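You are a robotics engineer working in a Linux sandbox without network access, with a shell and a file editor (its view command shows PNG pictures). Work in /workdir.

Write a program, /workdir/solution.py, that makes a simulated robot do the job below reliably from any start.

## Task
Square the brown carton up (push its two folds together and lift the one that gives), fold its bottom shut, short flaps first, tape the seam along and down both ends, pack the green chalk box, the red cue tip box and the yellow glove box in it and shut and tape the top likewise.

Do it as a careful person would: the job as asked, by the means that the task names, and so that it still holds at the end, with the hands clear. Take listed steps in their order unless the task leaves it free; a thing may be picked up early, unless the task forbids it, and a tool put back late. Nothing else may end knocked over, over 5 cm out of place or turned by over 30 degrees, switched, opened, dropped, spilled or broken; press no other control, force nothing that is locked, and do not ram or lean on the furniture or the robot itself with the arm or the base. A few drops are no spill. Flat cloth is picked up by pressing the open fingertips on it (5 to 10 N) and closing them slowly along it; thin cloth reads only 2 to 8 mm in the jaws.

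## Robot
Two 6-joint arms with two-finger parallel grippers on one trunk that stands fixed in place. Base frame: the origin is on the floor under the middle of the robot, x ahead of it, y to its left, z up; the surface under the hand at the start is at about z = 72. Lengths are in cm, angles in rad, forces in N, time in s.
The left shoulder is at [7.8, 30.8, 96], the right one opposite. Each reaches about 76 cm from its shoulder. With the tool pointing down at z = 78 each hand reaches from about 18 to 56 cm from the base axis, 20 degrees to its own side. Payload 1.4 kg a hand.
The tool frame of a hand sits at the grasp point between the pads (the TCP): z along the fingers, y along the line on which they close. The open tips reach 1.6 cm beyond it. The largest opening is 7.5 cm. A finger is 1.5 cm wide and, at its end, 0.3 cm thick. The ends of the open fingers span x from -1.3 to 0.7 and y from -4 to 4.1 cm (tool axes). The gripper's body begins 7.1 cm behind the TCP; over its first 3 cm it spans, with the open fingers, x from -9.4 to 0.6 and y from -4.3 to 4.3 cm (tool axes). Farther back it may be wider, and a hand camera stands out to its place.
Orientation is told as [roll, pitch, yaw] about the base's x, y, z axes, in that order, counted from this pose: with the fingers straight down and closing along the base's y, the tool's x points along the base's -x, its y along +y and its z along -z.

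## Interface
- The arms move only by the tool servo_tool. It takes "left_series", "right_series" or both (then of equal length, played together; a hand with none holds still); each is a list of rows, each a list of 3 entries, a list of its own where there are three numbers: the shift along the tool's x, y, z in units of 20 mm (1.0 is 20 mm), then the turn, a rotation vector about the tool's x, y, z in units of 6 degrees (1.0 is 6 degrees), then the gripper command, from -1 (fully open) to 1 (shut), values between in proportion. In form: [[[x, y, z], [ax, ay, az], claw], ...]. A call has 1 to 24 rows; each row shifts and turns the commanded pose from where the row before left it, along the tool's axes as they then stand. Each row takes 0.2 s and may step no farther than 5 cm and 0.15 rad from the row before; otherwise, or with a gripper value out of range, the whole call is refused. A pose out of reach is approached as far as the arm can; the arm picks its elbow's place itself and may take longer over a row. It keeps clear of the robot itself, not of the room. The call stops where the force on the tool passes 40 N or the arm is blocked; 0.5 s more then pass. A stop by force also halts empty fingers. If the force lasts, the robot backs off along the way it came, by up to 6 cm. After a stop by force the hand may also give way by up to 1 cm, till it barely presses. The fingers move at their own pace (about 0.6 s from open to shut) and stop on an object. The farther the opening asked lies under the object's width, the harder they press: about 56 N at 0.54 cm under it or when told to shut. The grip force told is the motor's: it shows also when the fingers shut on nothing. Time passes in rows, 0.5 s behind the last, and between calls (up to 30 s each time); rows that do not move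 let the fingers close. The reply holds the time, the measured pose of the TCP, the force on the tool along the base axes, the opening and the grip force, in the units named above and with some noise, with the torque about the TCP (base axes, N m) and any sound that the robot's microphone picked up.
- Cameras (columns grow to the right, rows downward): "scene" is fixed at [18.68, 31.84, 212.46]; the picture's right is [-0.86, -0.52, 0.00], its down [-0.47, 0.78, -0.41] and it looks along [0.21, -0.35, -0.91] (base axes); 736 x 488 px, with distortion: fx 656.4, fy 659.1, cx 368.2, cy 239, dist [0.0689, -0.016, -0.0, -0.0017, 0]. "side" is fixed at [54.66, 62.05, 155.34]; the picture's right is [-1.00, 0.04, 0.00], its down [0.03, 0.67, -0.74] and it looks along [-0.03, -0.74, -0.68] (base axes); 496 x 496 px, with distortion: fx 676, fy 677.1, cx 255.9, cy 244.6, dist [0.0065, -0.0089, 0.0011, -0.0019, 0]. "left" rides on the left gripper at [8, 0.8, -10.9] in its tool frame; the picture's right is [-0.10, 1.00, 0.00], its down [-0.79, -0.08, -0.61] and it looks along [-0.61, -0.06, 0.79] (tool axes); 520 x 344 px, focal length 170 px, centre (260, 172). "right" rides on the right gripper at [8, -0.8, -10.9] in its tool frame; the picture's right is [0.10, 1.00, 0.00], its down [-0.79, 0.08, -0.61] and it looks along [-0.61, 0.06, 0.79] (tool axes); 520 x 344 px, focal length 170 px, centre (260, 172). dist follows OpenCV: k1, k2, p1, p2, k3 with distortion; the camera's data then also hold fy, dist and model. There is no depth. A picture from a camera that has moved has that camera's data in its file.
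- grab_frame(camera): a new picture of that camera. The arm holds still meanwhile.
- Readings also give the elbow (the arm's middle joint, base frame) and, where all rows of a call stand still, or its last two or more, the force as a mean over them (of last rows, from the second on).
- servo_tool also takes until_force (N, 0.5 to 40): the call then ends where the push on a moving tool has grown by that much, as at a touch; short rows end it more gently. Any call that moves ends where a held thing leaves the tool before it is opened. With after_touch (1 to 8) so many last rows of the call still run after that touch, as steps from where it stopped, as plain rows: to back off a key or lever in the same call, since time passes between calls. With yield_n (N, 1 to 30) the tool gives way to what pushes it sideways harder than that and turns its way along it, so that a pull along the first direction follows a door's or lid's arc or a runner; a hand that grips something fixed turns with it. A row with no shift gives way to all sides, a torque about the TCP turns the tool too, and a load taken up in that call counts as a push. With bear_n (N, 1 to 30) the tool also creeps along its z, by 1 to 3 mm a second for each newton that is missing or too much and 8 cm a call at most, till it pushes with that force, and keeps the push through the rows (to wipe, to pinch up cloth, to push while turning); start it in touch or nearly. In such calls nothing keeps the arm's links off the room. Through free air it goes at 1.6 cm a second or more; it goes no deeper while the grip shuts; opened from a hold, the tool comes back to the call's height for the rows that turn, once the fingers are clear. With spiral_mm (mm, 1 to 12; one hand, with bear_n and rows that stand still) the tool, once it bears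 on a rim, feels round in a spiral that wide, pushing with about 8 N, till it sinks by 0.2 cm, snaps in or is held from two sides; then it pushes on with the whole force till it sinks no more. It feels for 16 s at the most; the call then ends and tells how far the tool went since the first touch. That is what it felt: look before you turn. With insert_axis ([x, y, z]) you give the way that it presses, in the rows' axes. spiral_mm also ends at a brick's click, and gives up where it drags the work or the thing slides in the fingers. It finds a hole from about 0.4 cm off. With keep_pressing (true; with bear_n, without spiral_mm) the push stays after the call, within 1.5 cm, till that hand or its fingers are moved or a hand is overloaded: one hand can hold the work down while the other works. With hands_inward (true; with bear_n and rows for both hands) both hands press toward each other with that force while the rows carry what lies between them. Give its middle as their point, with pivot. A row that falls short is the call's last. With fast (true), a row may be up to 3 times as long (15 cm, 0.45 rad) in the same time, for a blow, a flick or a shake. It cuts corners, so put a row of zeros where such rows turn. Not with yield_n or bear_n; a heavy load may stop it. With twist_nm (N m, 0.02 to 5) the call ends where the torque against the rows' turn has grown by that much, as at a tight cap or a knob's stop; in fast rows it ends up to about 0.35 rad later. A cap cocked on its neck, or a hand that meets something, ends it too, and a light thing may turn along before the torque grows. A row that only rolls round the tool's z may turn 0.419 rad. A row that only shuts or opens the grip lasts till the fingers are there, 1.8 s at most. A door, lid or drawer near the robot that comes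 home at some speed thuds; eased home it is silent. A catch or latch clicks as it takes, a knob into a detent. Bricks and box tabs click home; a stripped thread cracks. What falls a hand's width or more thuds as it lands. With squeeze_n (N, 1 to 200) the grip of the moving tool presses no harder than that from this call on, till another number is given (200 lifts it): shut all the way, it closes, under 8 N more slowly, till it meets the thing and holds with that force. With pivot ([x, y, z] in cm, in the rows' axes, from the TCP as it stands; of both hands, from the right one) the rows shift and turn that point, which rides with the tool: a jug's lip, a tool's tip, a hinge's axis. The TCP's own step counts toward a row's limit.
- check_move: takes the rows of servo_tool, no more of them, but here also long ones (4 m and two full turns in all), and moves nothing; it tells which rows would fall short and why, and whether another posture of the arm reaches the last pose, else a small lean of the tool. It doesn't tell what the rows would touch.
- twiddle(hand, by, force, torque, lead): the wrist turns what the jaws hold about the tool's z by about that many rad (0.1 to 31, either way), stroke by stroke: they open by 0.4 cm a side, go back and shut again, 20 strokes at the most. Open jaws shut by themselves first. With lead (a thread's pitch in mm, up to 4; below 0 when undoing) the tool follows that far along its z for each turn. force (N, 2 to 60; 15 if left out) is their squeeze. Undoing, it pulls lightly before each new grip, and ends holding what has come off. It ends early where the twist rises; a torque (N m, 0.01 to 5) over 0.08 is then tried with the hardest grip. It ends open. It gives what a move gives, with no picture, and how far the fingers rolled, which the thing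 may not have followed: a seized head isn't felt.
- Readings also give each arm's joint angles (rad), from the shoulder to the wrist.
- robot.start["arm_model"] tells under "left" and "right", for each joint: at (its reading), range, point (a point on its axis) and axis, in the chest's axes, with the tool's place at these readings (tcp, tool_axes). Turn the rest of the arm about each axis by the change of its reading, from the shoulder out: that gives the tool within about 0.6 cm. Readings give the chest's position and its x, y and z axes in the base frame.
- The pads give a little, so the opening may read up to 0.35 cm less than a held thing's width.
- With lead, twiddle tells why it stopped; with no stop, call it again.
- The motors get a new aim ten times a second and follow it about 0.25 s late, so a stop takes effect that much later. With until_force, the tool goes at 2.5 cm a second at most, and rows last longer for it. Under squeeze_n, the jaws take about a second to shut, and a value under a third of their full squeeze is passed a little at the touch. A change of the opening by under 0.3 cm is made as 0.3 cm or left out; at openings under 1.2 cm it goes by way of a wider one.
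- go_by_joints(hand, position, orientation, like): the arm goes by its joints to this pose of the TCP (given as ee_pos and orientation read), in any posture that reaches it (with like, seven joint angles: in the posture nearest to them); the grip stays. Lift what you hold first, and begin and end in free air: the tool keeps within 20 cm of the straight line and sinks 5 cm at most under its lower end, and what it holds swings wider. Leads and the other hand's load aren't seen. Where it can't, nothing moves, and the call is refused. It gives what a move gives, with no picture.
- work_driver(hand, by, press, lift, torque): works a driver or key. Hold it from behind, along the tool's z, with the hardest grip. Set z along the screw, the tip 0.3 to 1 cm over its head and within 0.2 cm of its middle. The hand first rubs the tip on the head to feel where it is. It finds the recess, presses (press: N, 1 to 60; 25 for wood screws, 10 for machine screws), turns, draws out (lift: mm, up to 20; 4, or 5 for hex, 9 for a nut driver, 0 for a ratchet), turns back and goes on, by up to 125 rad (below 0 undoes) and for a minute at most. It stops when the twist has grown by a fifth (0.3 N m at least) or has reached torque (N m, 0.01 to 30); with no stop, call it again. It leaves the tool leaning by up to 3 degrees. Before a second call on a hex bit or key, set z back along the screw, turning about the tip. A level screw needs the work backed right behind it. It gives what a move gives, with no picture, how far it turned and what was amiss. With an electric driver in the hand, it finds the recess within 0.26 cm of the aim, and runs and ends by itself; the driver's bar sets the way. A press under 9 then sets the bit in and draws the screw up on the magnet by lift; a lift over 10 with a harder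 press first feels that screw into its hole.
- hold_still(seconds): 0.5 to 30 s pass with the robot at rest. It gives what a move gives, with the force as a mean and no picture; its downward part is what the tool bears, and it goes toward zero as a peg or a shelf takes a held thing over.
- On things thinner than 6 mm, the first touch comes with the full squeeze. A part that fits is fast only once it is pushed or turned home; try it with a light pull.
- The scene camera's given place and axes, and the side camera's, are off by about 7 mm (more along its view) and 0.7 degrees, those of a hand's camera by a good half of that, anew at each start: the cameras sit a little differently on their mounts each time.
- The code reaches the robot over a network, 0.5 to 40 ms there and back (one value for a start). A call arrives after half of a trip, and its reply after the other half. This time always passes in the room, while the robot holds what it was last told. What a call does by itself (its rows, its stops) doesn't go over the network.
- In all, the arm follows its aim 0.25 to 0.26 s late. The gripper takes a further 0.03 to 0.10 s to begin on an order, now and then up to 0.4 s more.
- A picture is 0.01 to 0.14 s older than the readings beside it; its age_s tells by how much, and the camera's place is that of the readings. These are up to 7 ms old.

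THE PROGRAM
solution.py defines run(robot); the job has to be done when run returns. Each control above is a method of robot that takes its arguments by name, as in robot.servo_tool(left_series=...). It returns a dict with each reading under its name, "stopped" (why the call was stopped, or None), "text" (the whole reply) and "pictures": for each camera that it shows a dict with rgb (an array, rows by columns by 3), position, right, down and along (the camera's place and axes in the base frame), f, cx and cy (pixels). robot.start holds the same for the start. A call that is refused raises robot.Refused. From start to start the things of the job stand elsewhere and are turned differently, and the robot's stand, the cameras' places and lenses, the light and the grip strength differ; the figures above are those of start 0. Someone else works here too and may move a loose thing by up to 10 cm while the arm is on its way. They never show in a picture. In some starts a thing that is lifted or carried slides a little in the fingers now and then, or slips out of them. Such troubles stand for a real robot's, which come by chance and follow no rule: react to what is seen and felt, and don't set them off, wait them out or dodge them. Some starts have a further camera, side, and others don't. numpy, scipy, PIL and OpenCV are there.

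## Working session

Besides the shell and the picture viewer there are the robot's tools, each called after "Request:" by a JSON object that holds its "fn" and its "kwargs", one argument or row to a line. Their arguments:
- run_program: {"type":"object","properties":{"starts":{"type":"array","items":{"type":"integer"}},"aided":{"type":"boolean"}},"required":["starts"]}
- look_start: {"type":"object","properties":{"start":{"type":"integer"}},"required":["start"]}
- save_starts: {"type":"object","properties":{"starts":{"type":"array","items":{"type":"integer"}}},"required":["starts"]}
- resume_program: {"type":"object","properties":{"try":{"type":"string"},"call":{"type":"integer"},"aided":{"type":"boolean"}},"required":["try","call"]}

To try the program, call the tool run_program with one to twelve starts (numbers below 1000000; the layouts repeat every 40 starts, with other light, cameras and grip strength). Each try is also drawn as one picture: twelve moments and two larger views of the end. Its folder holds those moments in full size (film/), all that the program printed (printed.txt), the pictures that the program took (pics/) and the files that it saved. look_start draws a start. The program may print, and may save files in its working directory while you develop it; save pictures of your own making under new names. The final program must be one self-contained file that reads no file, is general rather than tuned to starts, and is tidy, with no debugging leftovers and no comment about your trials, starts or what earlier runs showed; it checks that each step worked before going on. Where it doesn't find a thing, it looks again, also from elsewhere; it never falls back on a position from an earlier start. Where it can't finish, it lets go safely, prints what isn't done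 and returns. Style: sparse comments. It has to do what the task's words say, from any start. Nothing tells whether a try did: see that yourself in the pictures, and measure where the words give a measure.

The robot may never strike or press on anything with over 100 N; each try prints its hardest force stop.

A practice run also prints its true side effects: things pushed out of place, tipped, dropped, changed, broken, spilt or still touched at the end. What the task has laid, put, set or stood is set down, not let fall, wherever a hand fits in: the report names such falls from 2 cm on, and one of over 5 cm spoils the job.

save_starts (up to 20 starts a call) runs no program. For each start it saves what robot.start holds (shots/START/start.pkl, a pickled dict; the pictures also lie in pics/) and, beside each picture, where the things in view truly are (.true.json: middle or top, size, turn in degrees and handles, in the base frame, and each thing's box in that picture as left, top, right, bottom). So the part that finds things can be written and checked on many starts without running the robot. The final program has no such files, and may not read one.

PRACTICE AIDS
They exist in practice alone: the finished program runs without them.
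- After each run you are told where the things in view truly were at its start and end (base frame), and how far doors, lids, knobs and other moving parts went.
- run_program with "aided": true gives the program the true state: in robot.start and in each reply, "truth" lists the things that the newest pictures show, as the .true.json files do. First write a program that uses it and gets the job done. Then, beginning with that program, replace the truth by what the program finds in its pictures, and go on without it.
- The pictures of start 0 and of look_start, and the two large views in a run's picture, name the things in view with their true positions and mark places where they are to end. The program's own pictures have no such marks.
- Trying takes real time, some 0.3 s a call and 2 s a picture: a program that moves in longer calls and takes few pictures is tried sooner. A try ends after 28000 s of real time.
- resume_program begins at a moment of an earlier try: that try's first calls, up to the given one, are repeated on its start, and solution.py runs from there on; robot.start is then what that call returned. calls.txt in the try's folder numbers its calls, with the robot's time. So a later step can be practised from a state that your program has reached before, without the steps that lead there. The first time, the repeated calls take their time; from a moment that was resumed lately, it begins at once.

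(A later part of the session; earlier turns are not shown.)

View /workdir/v/scenes0.jpg

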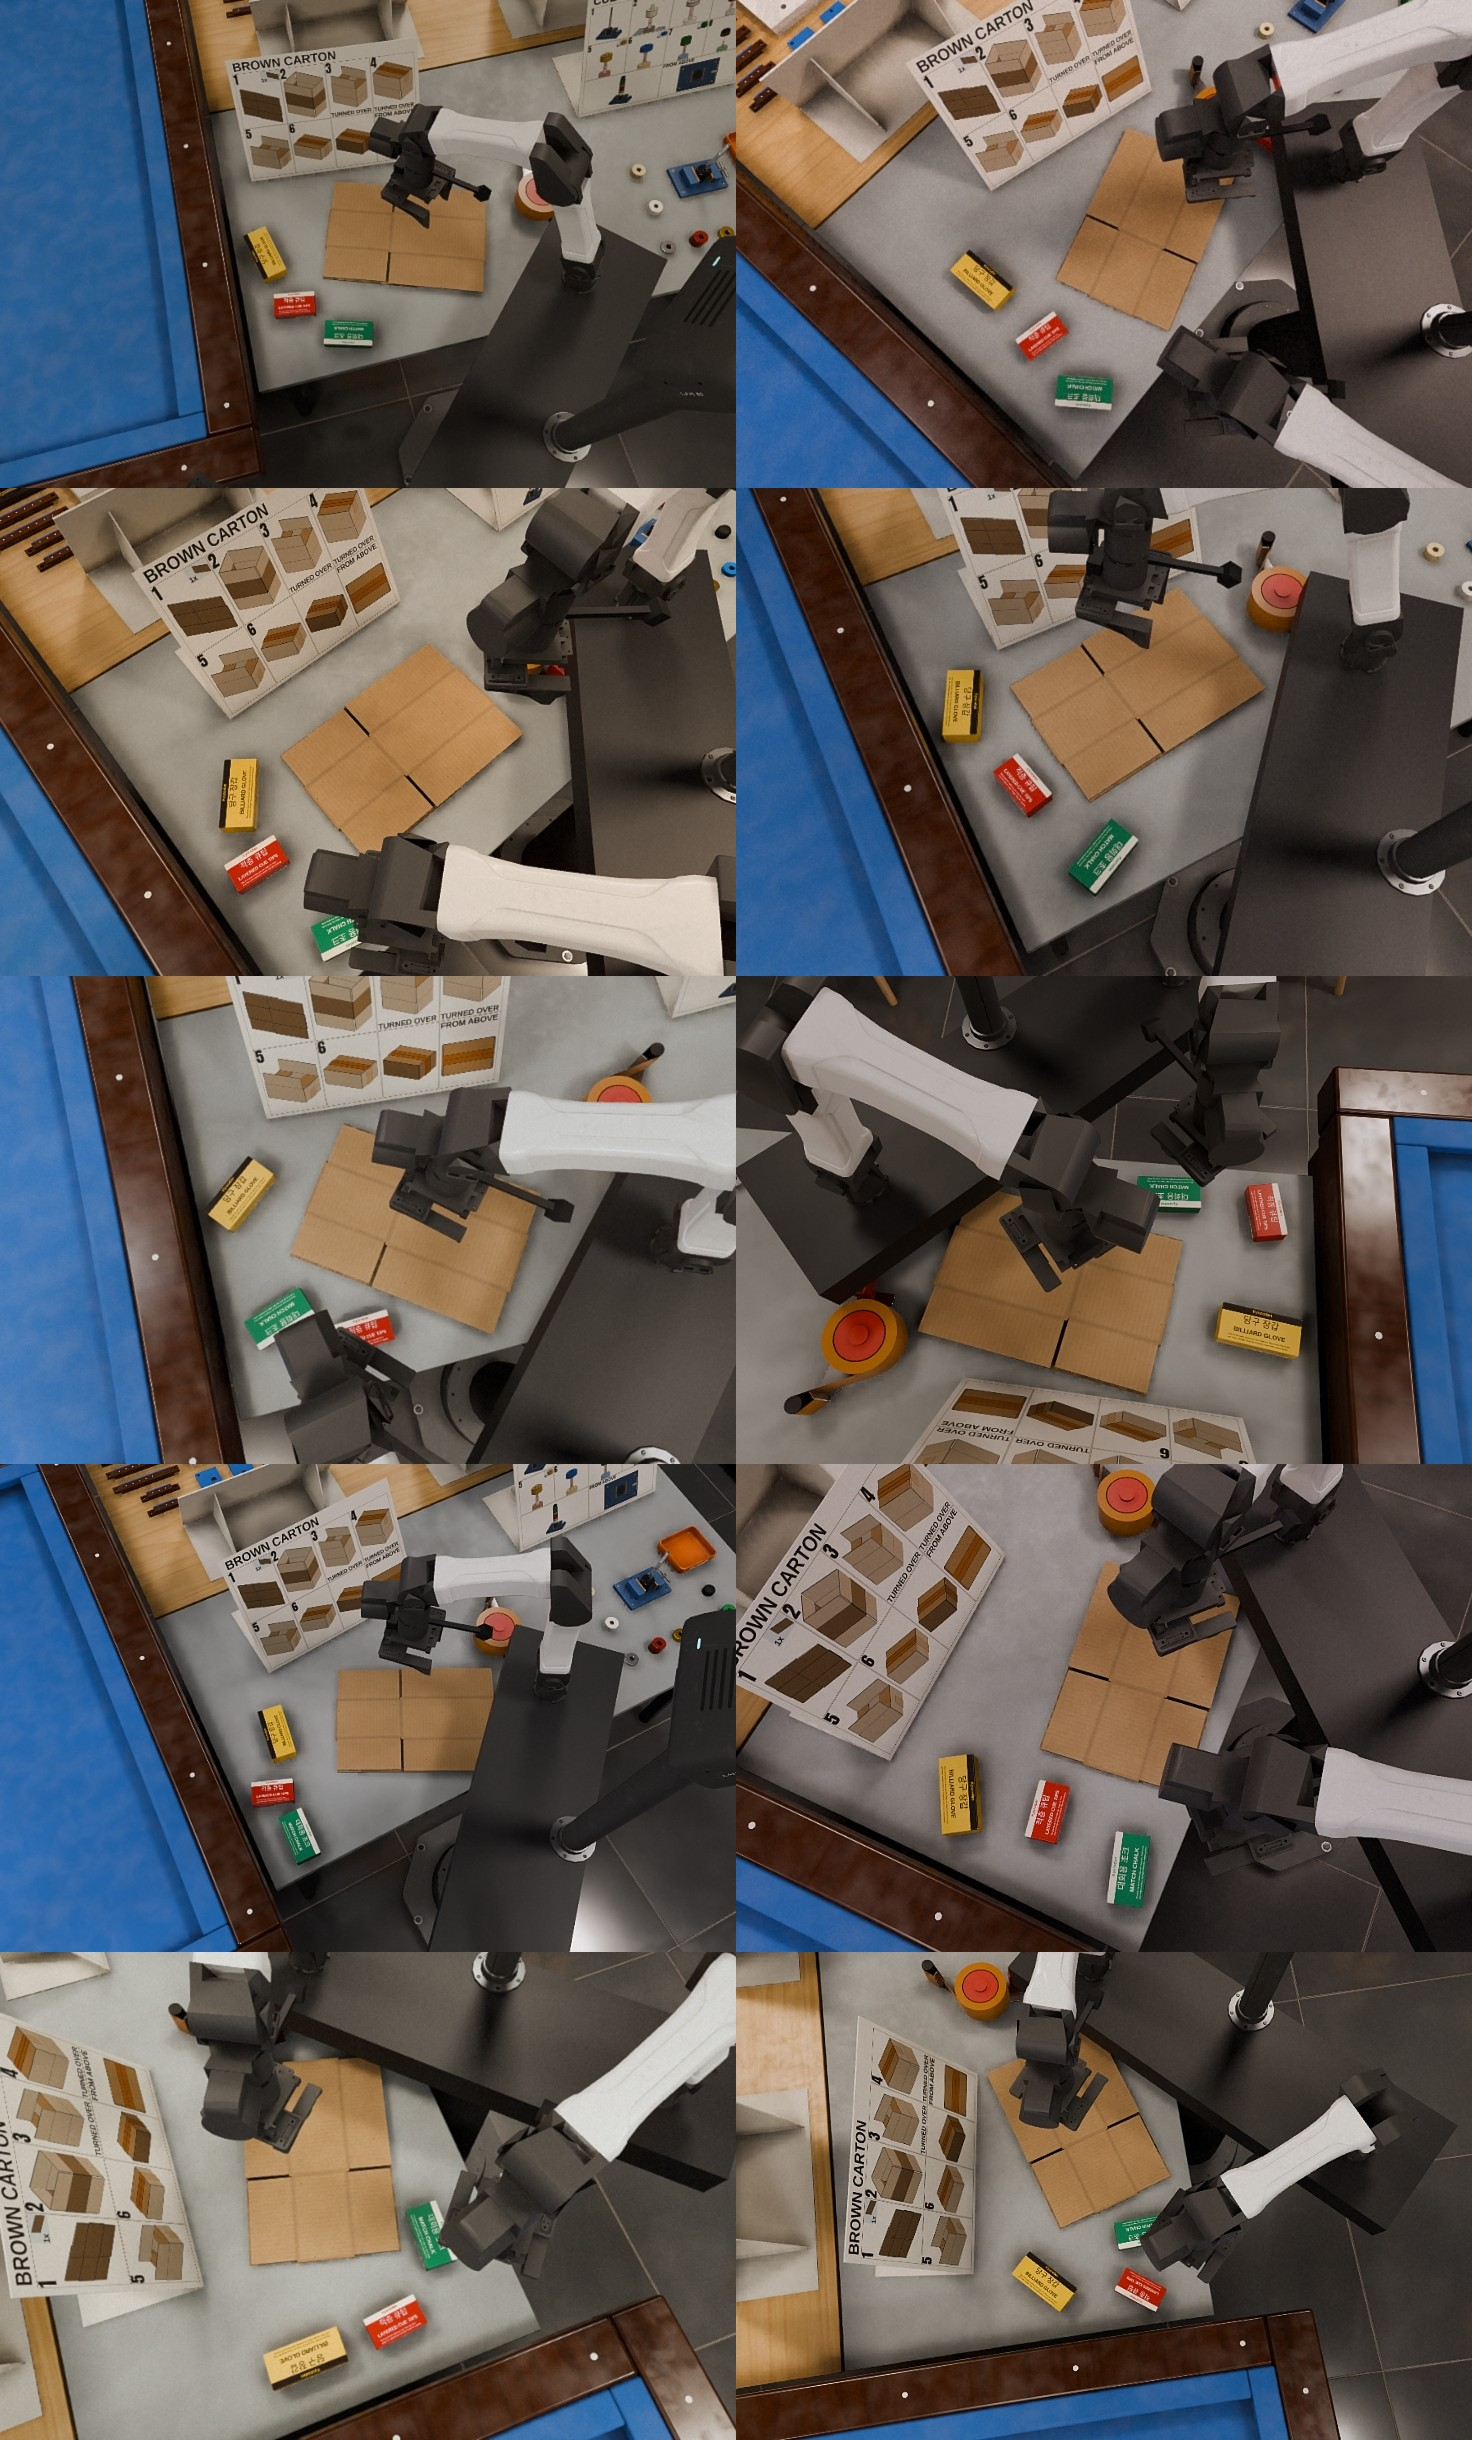

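View /workdir/v/scenes10.jpg

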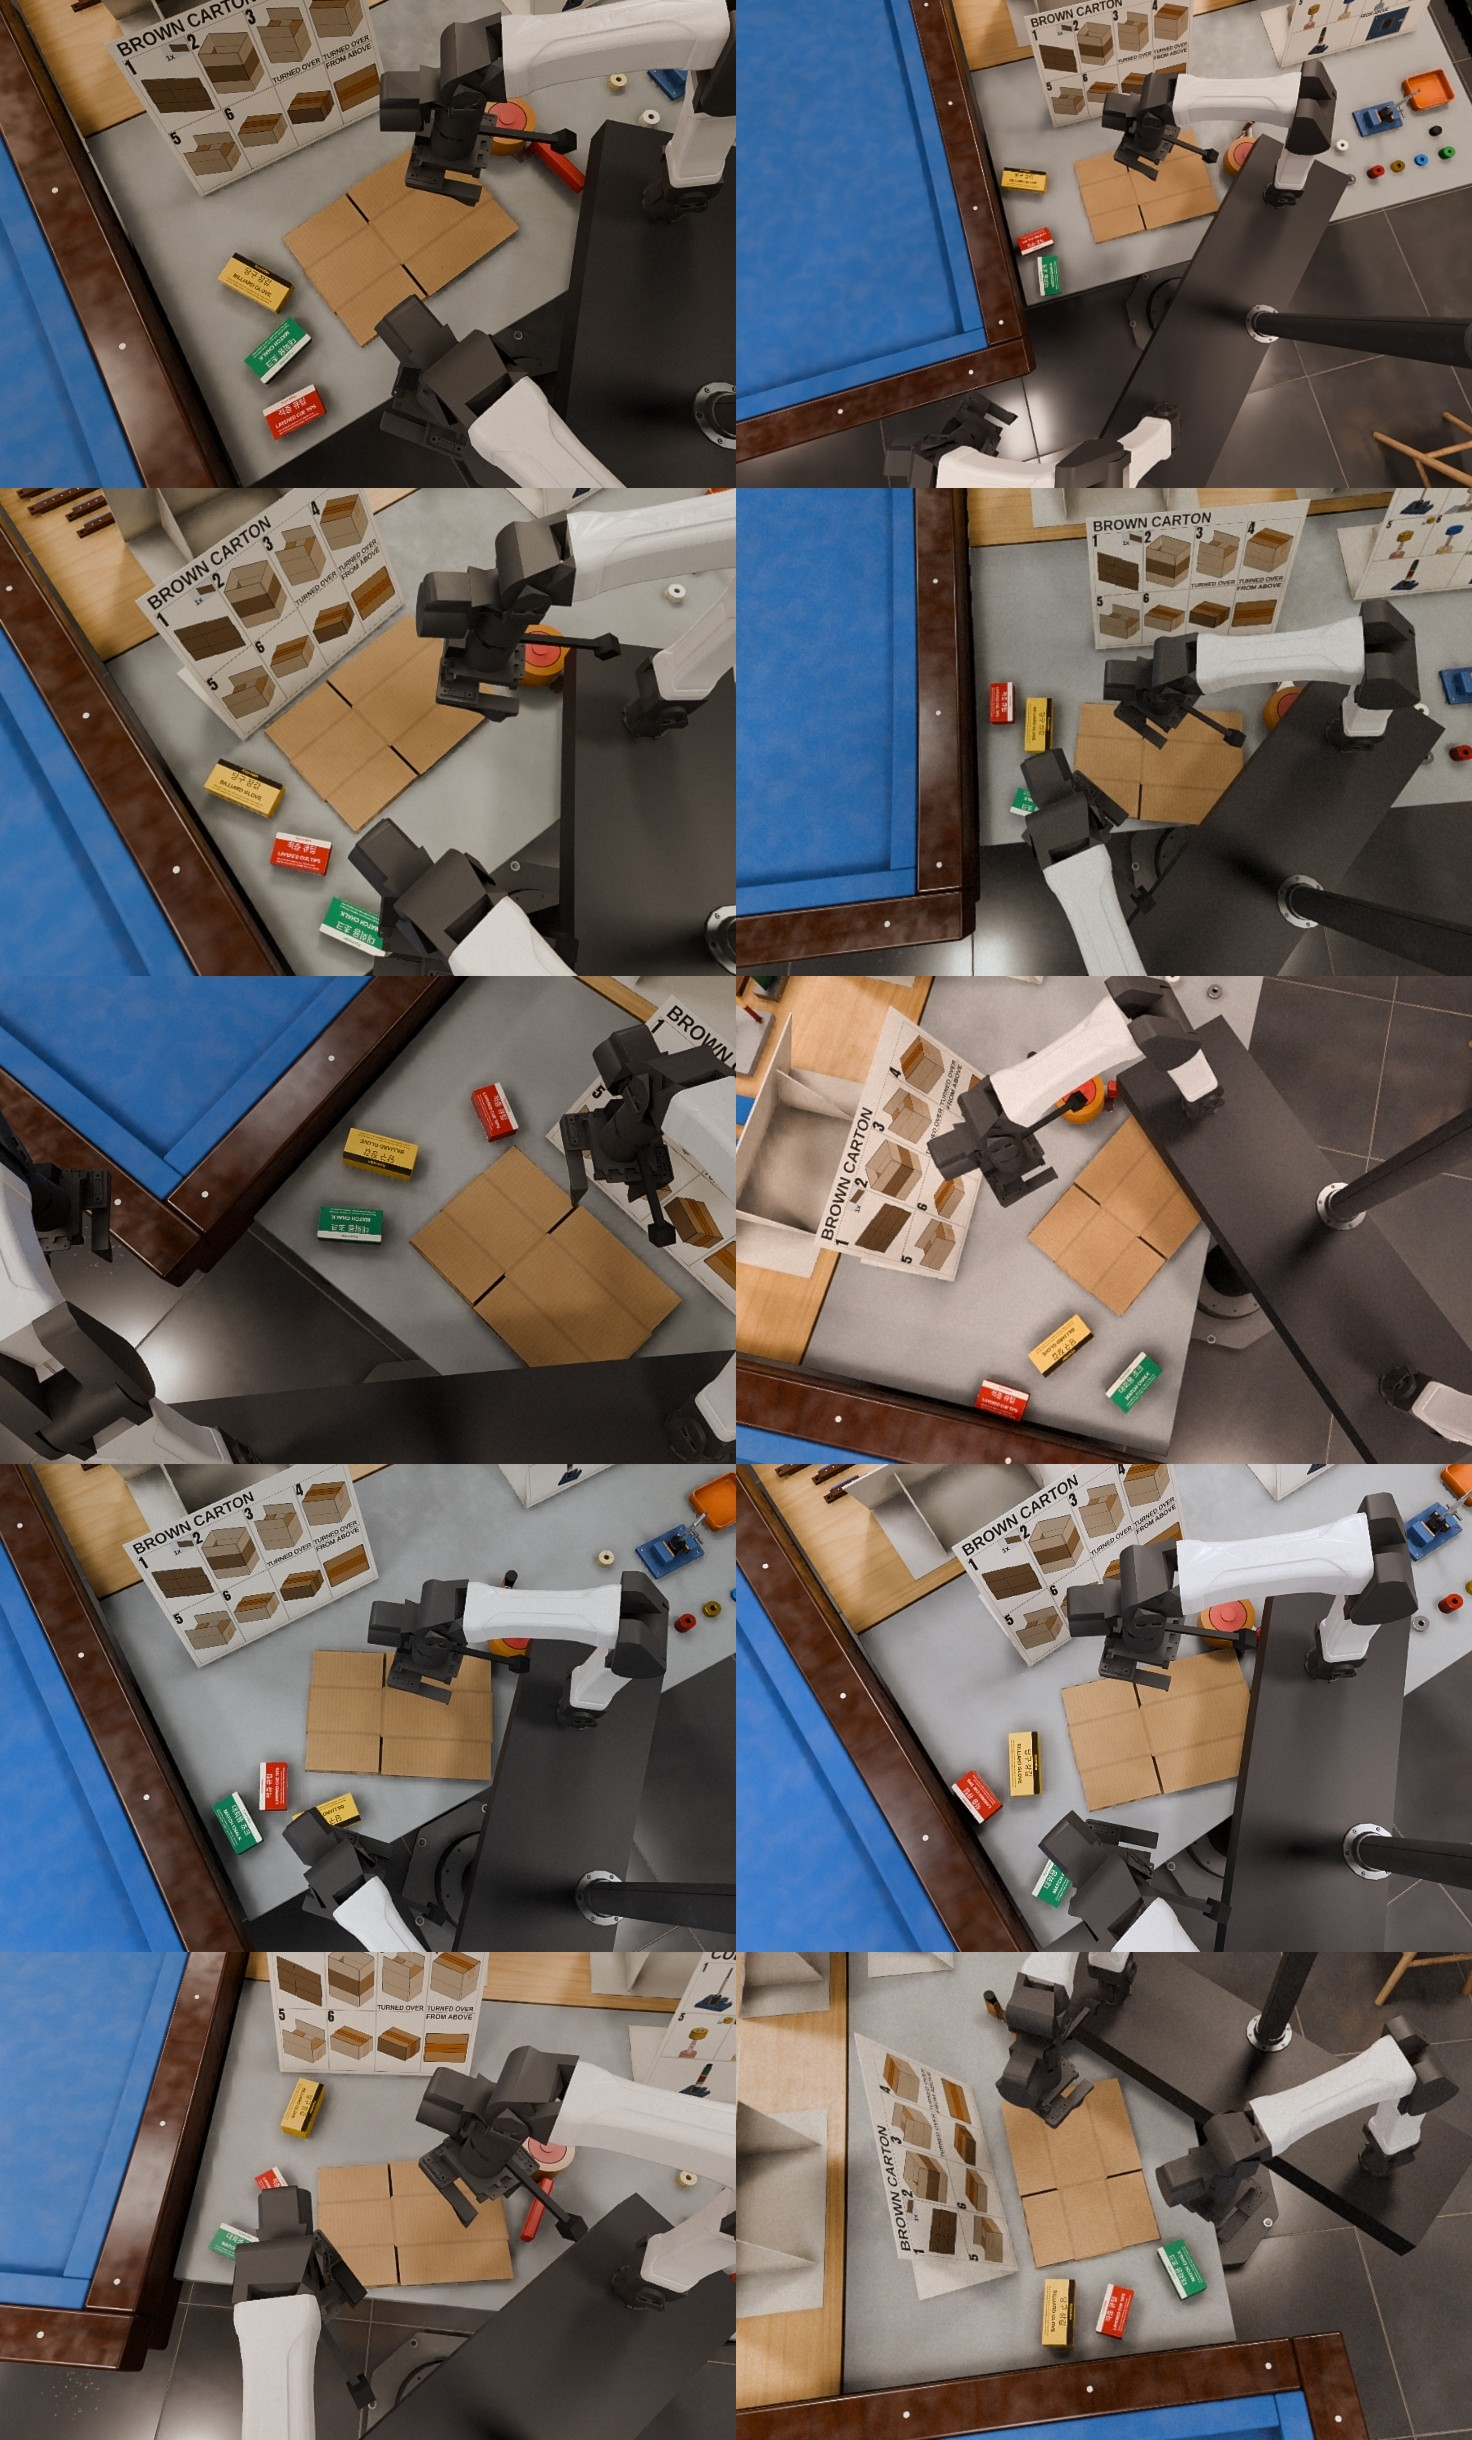

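```bash
cd /workdir; cat > tab.py <<'E'
import json,pickle,glob,numpy as np
for s in range(40):
    T={}
    for f in glob.glob(f'shots/{s}/pics/*.true.json'):
        for o in json.load(open(f))['things']: T[o['name']]=o
    st=pickle.load(open(f'shots/{s}/start.pkl','rb'))
    def g(n):
        o=T.get(n)
        return f"{o['centre'][0]:5.1f},{o['centre'][1]:5.1f},{o['yaw']:5.0f}" if o else '      -      '
    print(s, 'C',g('brown carton'),T['brown carton']['size'],T['brown carton']['foot_top_z'][0],'|gun',g('red tape gun'),T['red tape gun']['handles'][0] if 'red tape gun' in T else '','|G',g('green chalk box'),'|R',g('red cue tip box'),'|Y',g('yellow glove box'),'|L',g('carton leaflet'), 'side' in st, st['chest position'][2])
    if s<3: print([k for k in T if 'brown' not in k])
E
python3 tab.py
python3 -c "
from PIL import Image
im=Image.open('shots/2/pics/000_scene.png').crop((120,0,420,240)).resize((1500,1200),Image.LANCZOS); im.save('v/a.png')
W=Image.new('RGB',(496*4,496*3))
for i in range(12):
    im=Image.open(f'shots/{i}/pics/000_side.png'); W.paste(im,((i%4)*496,(i//4)*496))
W.save('v/sides.jpg',quality=90)
"
```

```text
0 C  50.3,-22.5, -154 [22.0, 10.1, 0.4] 72.0 |gun  17.5,-49.2,  -21 [8.1, -47.4, 74.9] |G  42.4,  1.7,   29 |R  56.1,  2.3, -144 |Y  68.5, -4.1,  -32 |L  72.9,-39.4, -140 False 95.98
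['green chalk box', 'red cue tip box', 'yellow glove box', 'red tape gun', 'carton leaflet']
1 C  45.4,-18.8, -119 [22.0, 10.1, 0.4] 72.0 |gun  22.0,-46.0,  -46 [14.3, -40.5, 74.9] |G  56.8,  6.6,   -8 |R  64.3, -4.2, -147 |Y  75.7,-15.9,  136 |L  61.0,-54.1, -150 False 95.99
['green chalk box', 'red cue tip box', 'yellow glove box', 'red tape gun', 'carton leaflet']
2 C  49.1, -1.1, -135 [22.0, 10.1, 0.4] 72.0 |gun  19.7,-24.6,  -45 [11.9, -19.2, 74.9] |G  50.1, 25.5,   30 |R  65.9, 17.1, -142 |Y  70.9,  5.9,  -83 |L       -       False 95.99
['green chalk box', 'red cue tip box', 'yellow glove box', 'red tape gun']
3 C  43.2,-15.0, -128 [22.0, 10.1, 0.4] 72.0 |gun  15.5,-43.2,  -37 [7.0, -39.0, 74.9] |G  35.1,  9.1,   68 |R  50.9,  2.1,  148 |Y  65.2, -8.0,  109 |L  55.9,-42.1, -136 False 96.0
4 C  47.6,-15.5, -171 [22.0, 10.1, 0.4] 72.0 |gun  18.0,-47.7,  -64 [12.4, -40.0, 74.9] |G  51.6,  8.4,   63 |R  38.6,  3.3, -133 |Y  68.5, -5.9,  -96 |L  62.3,-40.7, -140 False 95.99
5 C  38.3,-12.5, -145 [22.0, 10.1, 0.4] 72.0 |gun  18.0,-41.7,  -48 [10.5, -35.9, 74.9] |G  32.5,  7.2, -132 |R  45.1, 17.3,  -35 |Y  58.0,  2.6,   37 |L  56.7,-29.1, -137 False 96.0
6 C  38.7,-17.7, -162 [22.0, 10.1, 0.4] 72.0 |gun  15.9,-45.0,  -41 [7.7, -40.1, 74.9] |G  47.8, 13.8,  133 |R  56.5,  6.7, -156 |Y  60.5, -6.3,  -53 |L  62.0,-42.8, -130 False 96.0
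7 C  39.1,-14.1, -128 [22.0, 10.1, 0.4] 72.0 |gun  22.8,-48.4,  -53 [15.8, -41.9, 74.9] |G  48.7,  9.6, -119 |R  57.5, -3.0, -124 |Y  69.7,-10.5,   77 |L       -       False 95.99
8 C  39.7,-12.9, -150 [22.0, 10.1, 0.4] 72.0 |gun  15.6,-36.4,  -53 [8.7, -29.9, 74.9] |G  38.7,  6.9,   43 |R  54.0,  7.0,  141 |Y  64.6, -3.4,  -45 |L  52.5,-45.0, -137 False 96.0
9 C  33.9, -9.4, -118 [22.0, 10.1, 0.4] 72.0 |gun  16.6,-47.3,  -46 [8.9, -41.8, 74.9] |G  40.8,  8.0,  -42 |R  50.2, 14.4,  -81 |Y  60.1, -1.4,   89 |L  56.7,-34.4, -142 False 96.01
10 C  50.4,-13.1, -128 [22.0, 10.1, 0.4] 72.0 |gun  28.0,-43.5,  -37 [19.5, -39.2, 74.9] |G  60.7,  7.2,   60 |R  54.9, 15.9, -138 |Y  68.1, -2.9,  166 |L  75.8,-37.8, -136 False 96.0
11 C  42.1,-15.2, -135 [22.0, 10.1, 0.4] 72.0 |gun  12.6,-38.8,  -45 [4.8, -33.4, 74.9] |G  47.4, 15.3,  -54 |R  55.6,  9.1,   52 |Y  67.4, -4.5, -157 |L  60.7,-44.5, -135 False 96.01
12 C  50.7,-24.5, -129 [22.0, 10.1, 0.4] 72.0 |gun  16.6,-44.2,  -40 [8.3, -39.5, 74.9] |G  44.9,  6.0,  -14 |R  55.8, -3.5,  178 |Y  67.4,-12.7,  166 |L  65.7,-44.1, -126 False 95.99
13 C  36.6, -1.5, -145 [22.0, 10.1, 0.4] 72.0 |gun  10.9,-32.0,  -23 [1.7, -29.9, 74.9] |G  44.5, 18.3,   23 |R  66.0,  6.2,  132 |Y  56.1,  4.8,  129 |L  50.0,-39.2, -136 False 96.01
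14 C  37.5,-13.4, -143 [22.0, 10.1, 0.4] 72.0 |gun   5.7,-36.5,  -60 [-0.5, -29.2, 74.9] |G  41.9, 12.6,   80 |R  59.5,-14.0, -167 |Y  53.7,  6.5,   69 |L  43.7,-42.6, -143 False 96.0
15 C  33.0,-19.6, -162 [22.0, 10.1, 0.4] 72.0 |gun  19.1,-46.4,  -40 [10.8, -41.7, 74.9] |G  43.5,  7.2, -164 |R  66.3, -3.0,  131 |Y  51.8, -5.7,    8 |L  56.5,-49.7, -133 False 96.0
16 C  43.7,-22.2, -166 [22.0, 10.1, 0.4] 72.0 |gun  14.8,-44.2,  -40 [6.5, -39.6, 74.9] |G  60.1,  5.7,  137 |R  55.8, -2.8,  -72 |Y  44.1,  0.2,   39 |L       -       False 96.0Traceback (most recent call last):
  File "/workdir/tab.py", line 10, in <module>
    print(s, 'C',g('brown carton'),T['brown carton']['size'],T['brown carton']['foot_top_z'][0],'|gun',g('red tape gun'),T['red tape gun']['handles'][0] if 'red tape gun' in T else '','|G',g('green chalk box'),'|R',g('red cue tip box'),'|Y',g('yellow glove box'),'|L',g('carton leaflet'), 'side' in st, st['chest position'][2])
                                   ~^^^^^^^^^^^^^^^^
KeyError: 'brown carton'
```

View /workdir/v/a.png

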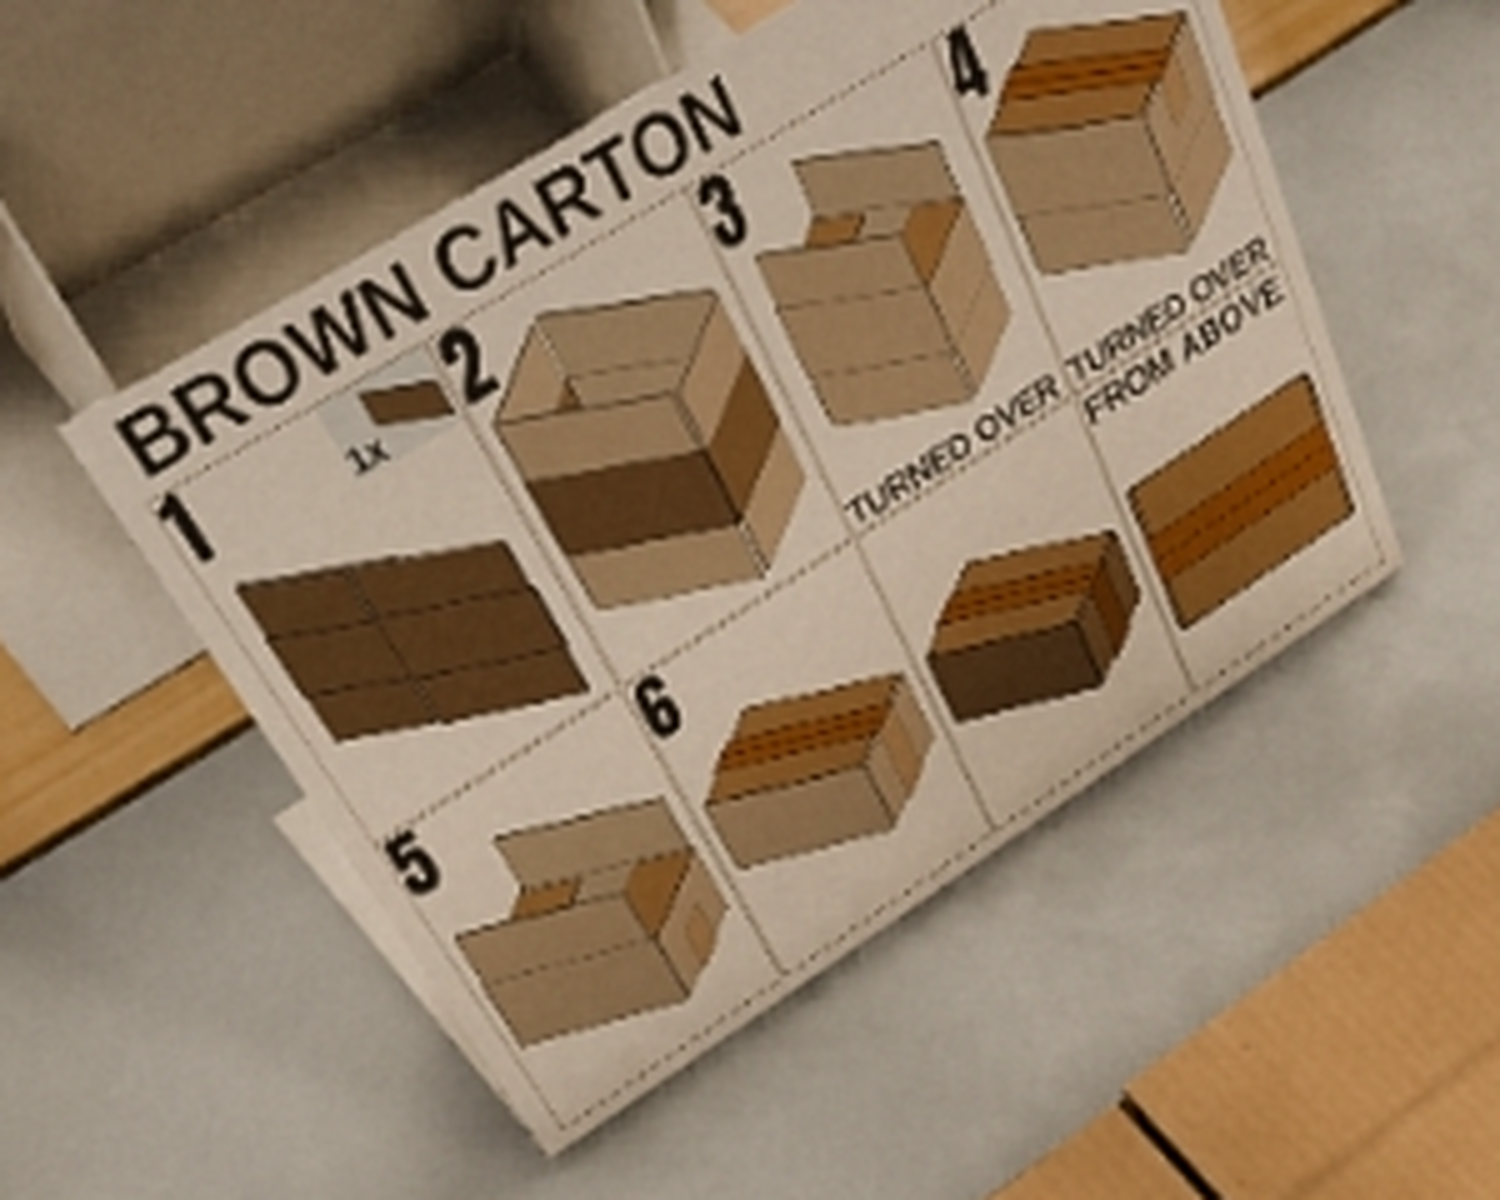

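View /workdir/v/sides.jpg

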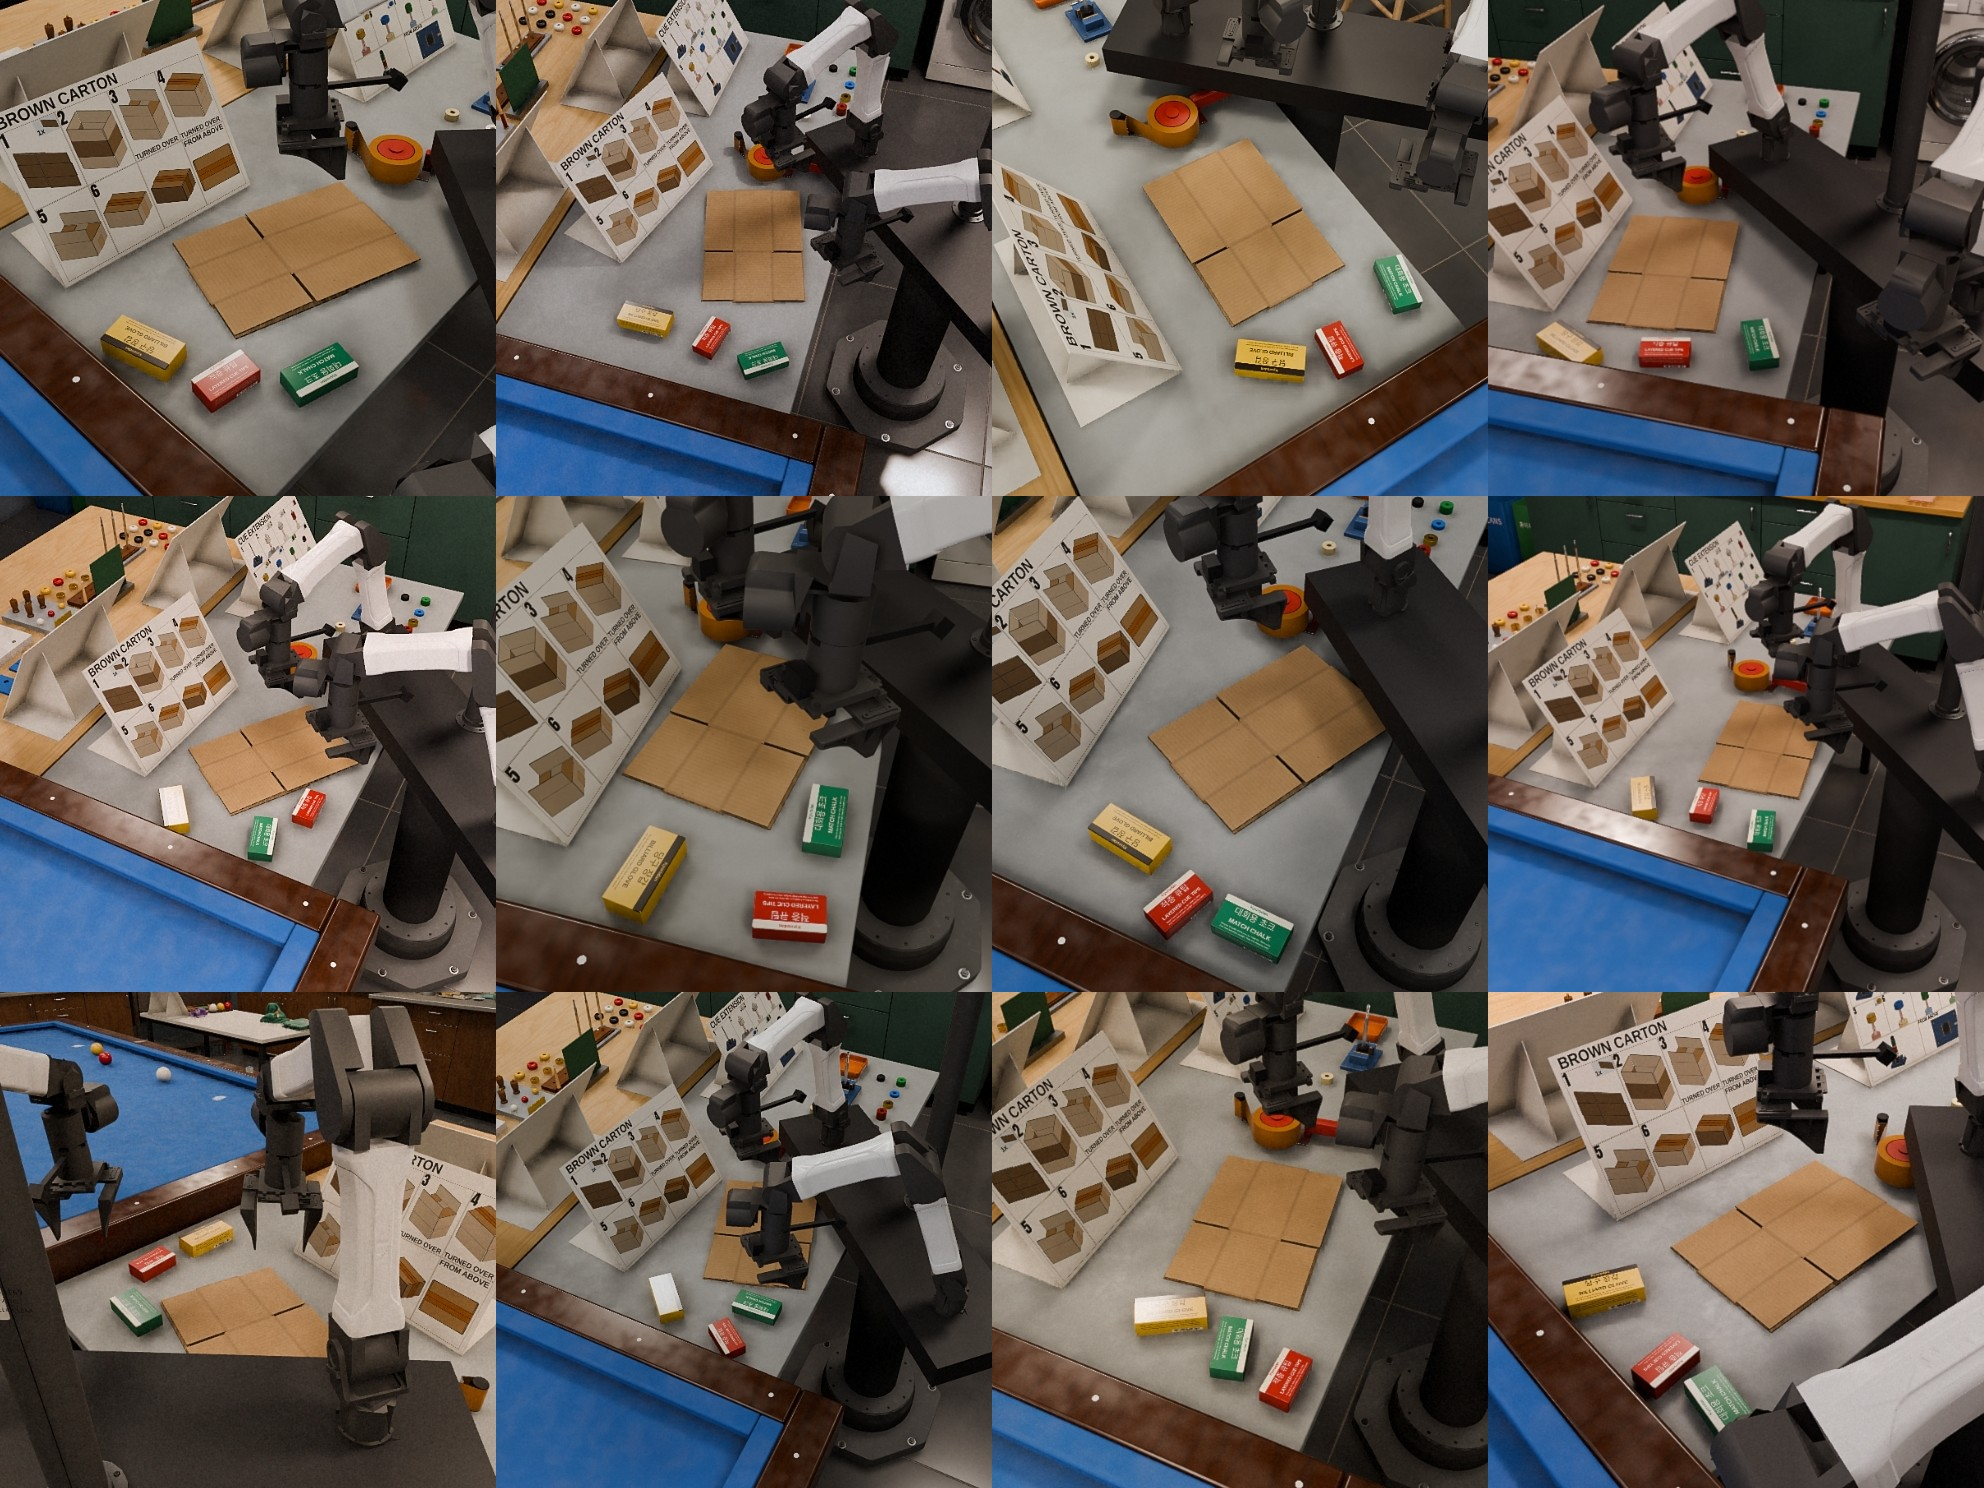

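```bash
cd /workdir; cat > tab.py <<'E'
import json,pickle,glob,numpy as np
for s in range(40):
    T={}
    for f in glob.glob(f'shots/{s}/pics/*.true.json'):
        for o in json.load(open(f))['things']: T[o['name']]=o
    st=pickle.load(open(f'shots/{s}/start.pkl','rb'))
    def g(n):
        o=T.get(n)
        return f"{o['centre'][0]:5.1f},{o['centre'][1]:5.1f},{o['yaw']:5.0f}" if o else '      -      '
    if s>=17: print(s, 'C',g('brown carton'),'|gun',g('red tape gun'),'|G',g('green chalk box'),'|R',g('red cue tip box'),'|Y',g('yellow glove box'),'|L',g('carton leaflet'), list(st['pictures'])[3:], st['left_ee_pos'], st['right_ee_pos'])
E
python3 tab.py
python3 -c "
from PIL import Image
W=Image.new('RGB',(1600,1200))
W.paste(Image.open('shots/2/pics/000_side.png').crop((100,60,260,180)).resize((800,600),Image.LANCZOS),(0,0))
W.paste(Image.open('shots/5/pics/000_scene.png').crop((30,290,230,440)).resize((800,600),Image.LANCZOS),(800,0))
W.paste(Image.open('shots/10/pics/000_scene.png').crop((420,60,620,210)).resize((800,600),Image.LANCZOS),(0,600))
W.paste(Image.open('shots/10/pics/000_right.png').resize((800,529),Image.LANCZOS),(800,600))
W.save('v/a.png')
"
```

```text
17 C       -       |gun  19.0,-38.1,  -36 |G  45.1, 15.3, -106 |R  63.5,  4.7,  -38 |Y  55.9, -3.1,  106 |L  52.6,-44.4, -133 ['side'] [31.64, 9.96, 96.01] [33.41, -20.87, 98.77]
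18 C  43.5, -7.3, -125 |gun  30.4,-40.3,  -64 |G  55.6, 15.7, -153 |R  60.4,  3.9,  172 |Y  72.4,-11.6,  124 |L       -       ['side'] [31.25, 12.06, 98.05] [29.08, -16.15, 100.15]
19 C  41.2, -9.9, -129 |gun  13.7,-40.5,  -53 |G  41.0, 13.1, -118 |R  55.1,  8.0, -158 |Y  61.6, -0.1,   37 |L  55.8,-34.2, -126 ['side'] [31.19, 12.2, 96.44] [33.6, -20.38, 96.72]
20 C  46.3,-10.2, -137 |gun  11.9,-34.1,  -51 |G  42.4, 17.4,  162 |R  57.1, 14.2,  115 |Y  62.9,  0.1,  -20 |L  65.3,-29.5, -142 ['side'] [35.04, 18.42, 93.06] [30.25, -13.71, 97.44]
21 C  50.2,-11.1, -124 |gun  17.9,-35.7,  -41 |G  56.6, 16.3,   26 |R  61.1,  6.6,   34 |Y  72.7, -0.4,   77 |L       -       ['side'] [36.96, 14.27, 93.08] [30.34, -13.59, 99.23]
22 C  47.2,-11.1, -130 |gun  19.8,-34.4,  -23 |G  43.1,  9.8, -128 |R  54.6,  7.6, -114 |Y  70.3, -6.3,   -2 |L       -       ['side'] [31.75, 9.67, 95.35] [30.47, -13.7, 98.4]
23 C  41.6, -5.2, -111 |gun  24.4,-40.1,  -64 |G  53.1, 19.4,   57 |R  59.4,  9.0,  -19 |Y  72.0,  3.4,   14 |L  66.8,-31.2, -135 ['side'] [28.86, 16.65, 97.99] [31.69, -9.81, 93.11]
24 C  50.5, -3.6, -156 |gun  19.2,-27.9,  -70 |G  53.2, 25.2,  131 |R  61.2, 15.4, -148 |Y  71.6, -1.1,  -47 |L  63.8,-35.5, -135 ['side'] [34.48, 19.85, 97.58] [30.81, -12.43, 97.83]
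25 C  41.0, -1.2, -159 |gun  21.1,-37.3,  -40 |G  50.0, 24.9, -124 |R  53.5, 13.4,  -44 |Y  65.6,  6.3,  175 |L  64.6,-28.8, -147 ['side'] [30.08, 14.82, 101.15] [36.8, -13.89, 93.09]
26 C  37.1, -4.6, -145 |gun  18.1,-38.8,  -57 |G  47.6, 19.8, -143 |R  50.6, 11.2,   54 |Y  58.7,  6.7, -150 |L  61.0,-33.9, -132 ['side'] [28.52, 17.84, 101.7] [31.3, -11.36, 97.58]
27 C  42.7,-15.6, -150 |gun  15.2,-35.4,  -41 |G  35.3,  3.6, -124 |R  45.5, 13.0,   44 |Y  60.2,  2.0,   93 |L  69.1,-37.2, -130 ['side'] [32.54, 8.28, 93.06] [34.05, -19.97, 95.96]
28 C  30.7, -6.8, -137 |gun  13.8,-44.3,  -22 |G  43.7, 15.2,   71 |R  50.3, -0.6, -171 |Y  63.3,  4.1,   -8 |L  53.5,-33.5, -141 ['side'] [36.97, 13.03, 93.09] [29.71, -14.93, 97.23]
29 C  42.0, -3.3, -157 |gun  20.2,-29.4,  -50 |G  48.5, 15.1,  127 |R  61.2, 16.1,  143 |Y  71.3,  3.3,  -97 |L  60.7,-29.3, -138 ['side'] [33.53, 21.26, 97.99] [31.55, -10.28, 93.07]
30 C  39.9,-10.7, -158 |gun   8.5,-38.0,  -43 |G  44.4, 15.4, -116 |R  55.1,  5.3, -124 |Y  61.7, -3.5, -147 |L  51.0,-36.0, -136 ['side'] [30.62, 13.7, 96.41] [29.61, -15.37, 101.61]
31 C  34.1,-11.4, -141 |gun  13.4,-37.9,  -60 |G  43.1, 11.7,  -62 |R  53.3,  2.3,  -23 |Y  61.8, -6.3,   73 |L  60.6,-38.9, -143 ['side'] [35.01, 49.08, 93.14] [30.19, -13.7, 99.77]
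32 C  42.2, -7.9, -127 |gun  18.2,-37.6,  -69 |G  51.8, 16.5,   35 |R  63.4,  7.8,   98 |Y  69.5, -6.6,   60 |L       -       ['side'] [26.73, 45.39, 99.1] [30.87, -12.15, 97.03]
33 C  39.3,-13.5, -143 |gun  17.2,-38.7,  -43 |G  47.2, 11.3,  172 |R  53.0,  0.1, -112 |Y  72.0,-15.2,   66 |L  51.3,-49.7, -147 ['side'] [32.26, 7.84, 93.13] [33.39, -20.93, 92.95]
34 C  40.1,-26.9, -153 |gun  25.3,-54.6,  -33 |G  47.8, -0.5,  106 |R  57.8,-12.2, -124 |Y  67.6,-18.3,  138 |L  67.1,-46.9, -136 ['side'] [39.4, 40.52, 92.33] [36.32, -37.54, 95.08]
35 C  38.5,-11.7, -135 |gun   9.1,-35.2,  -45 |G  46.5, 18.0, -167 |R  65.9, -2.3, -114 |Y  52.9,  3.7, -156 |L  57.2,-40.9, -135 ['side'] [32.27, 9.07, 93.09] [29.55, -15.49, 96.92]
36 C  39.8,-19.3, -144 |gun  19.8,-50.8,  -60 |G  48.5,  2.5,  143 |R  59.4,-10.9,   78 |Y  70.9,-17.2,  -11 |L  56.7,-56.7, -142 ['side'] [27.19, 2.91, 93.19] [28.08, -27.97, 100.74]
37 C  45.4, -3.1, -119 |gun  19.0,-29.0,  -33 |G  51.0, 24.0, -164 |R  60.1, 17.5, -132 |Y  69.3,  3.4,  151 |L  69.4,-28.1, -129 ['side'] [24.47, 47.86, 98.9] [37.21, -12.85, 93.08]
38 C  33.1, -2.6, -123 |gun  19.0,-32.5,  -36 |G  46.8, 14.9,  -79 |R  60.6,  9.8,  -77 |Y  54.8, -7.7,  135 |L       -       ['side'] [36.71, 14.84, 93.08] [25.56, -9.42, 100.48]
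39 C  48.4,  1.5, -151 |gun  16.7,-28.4,  -61 |G  54.2, 26.2, -164 |R  66.1, 19.5, -140 |Y  72.9,  2.3,  152 |L  58.9,-29.5, -130 ['side'] [29.49, 15.65, 98.65] [32.04, -8.07, 95.74]
```

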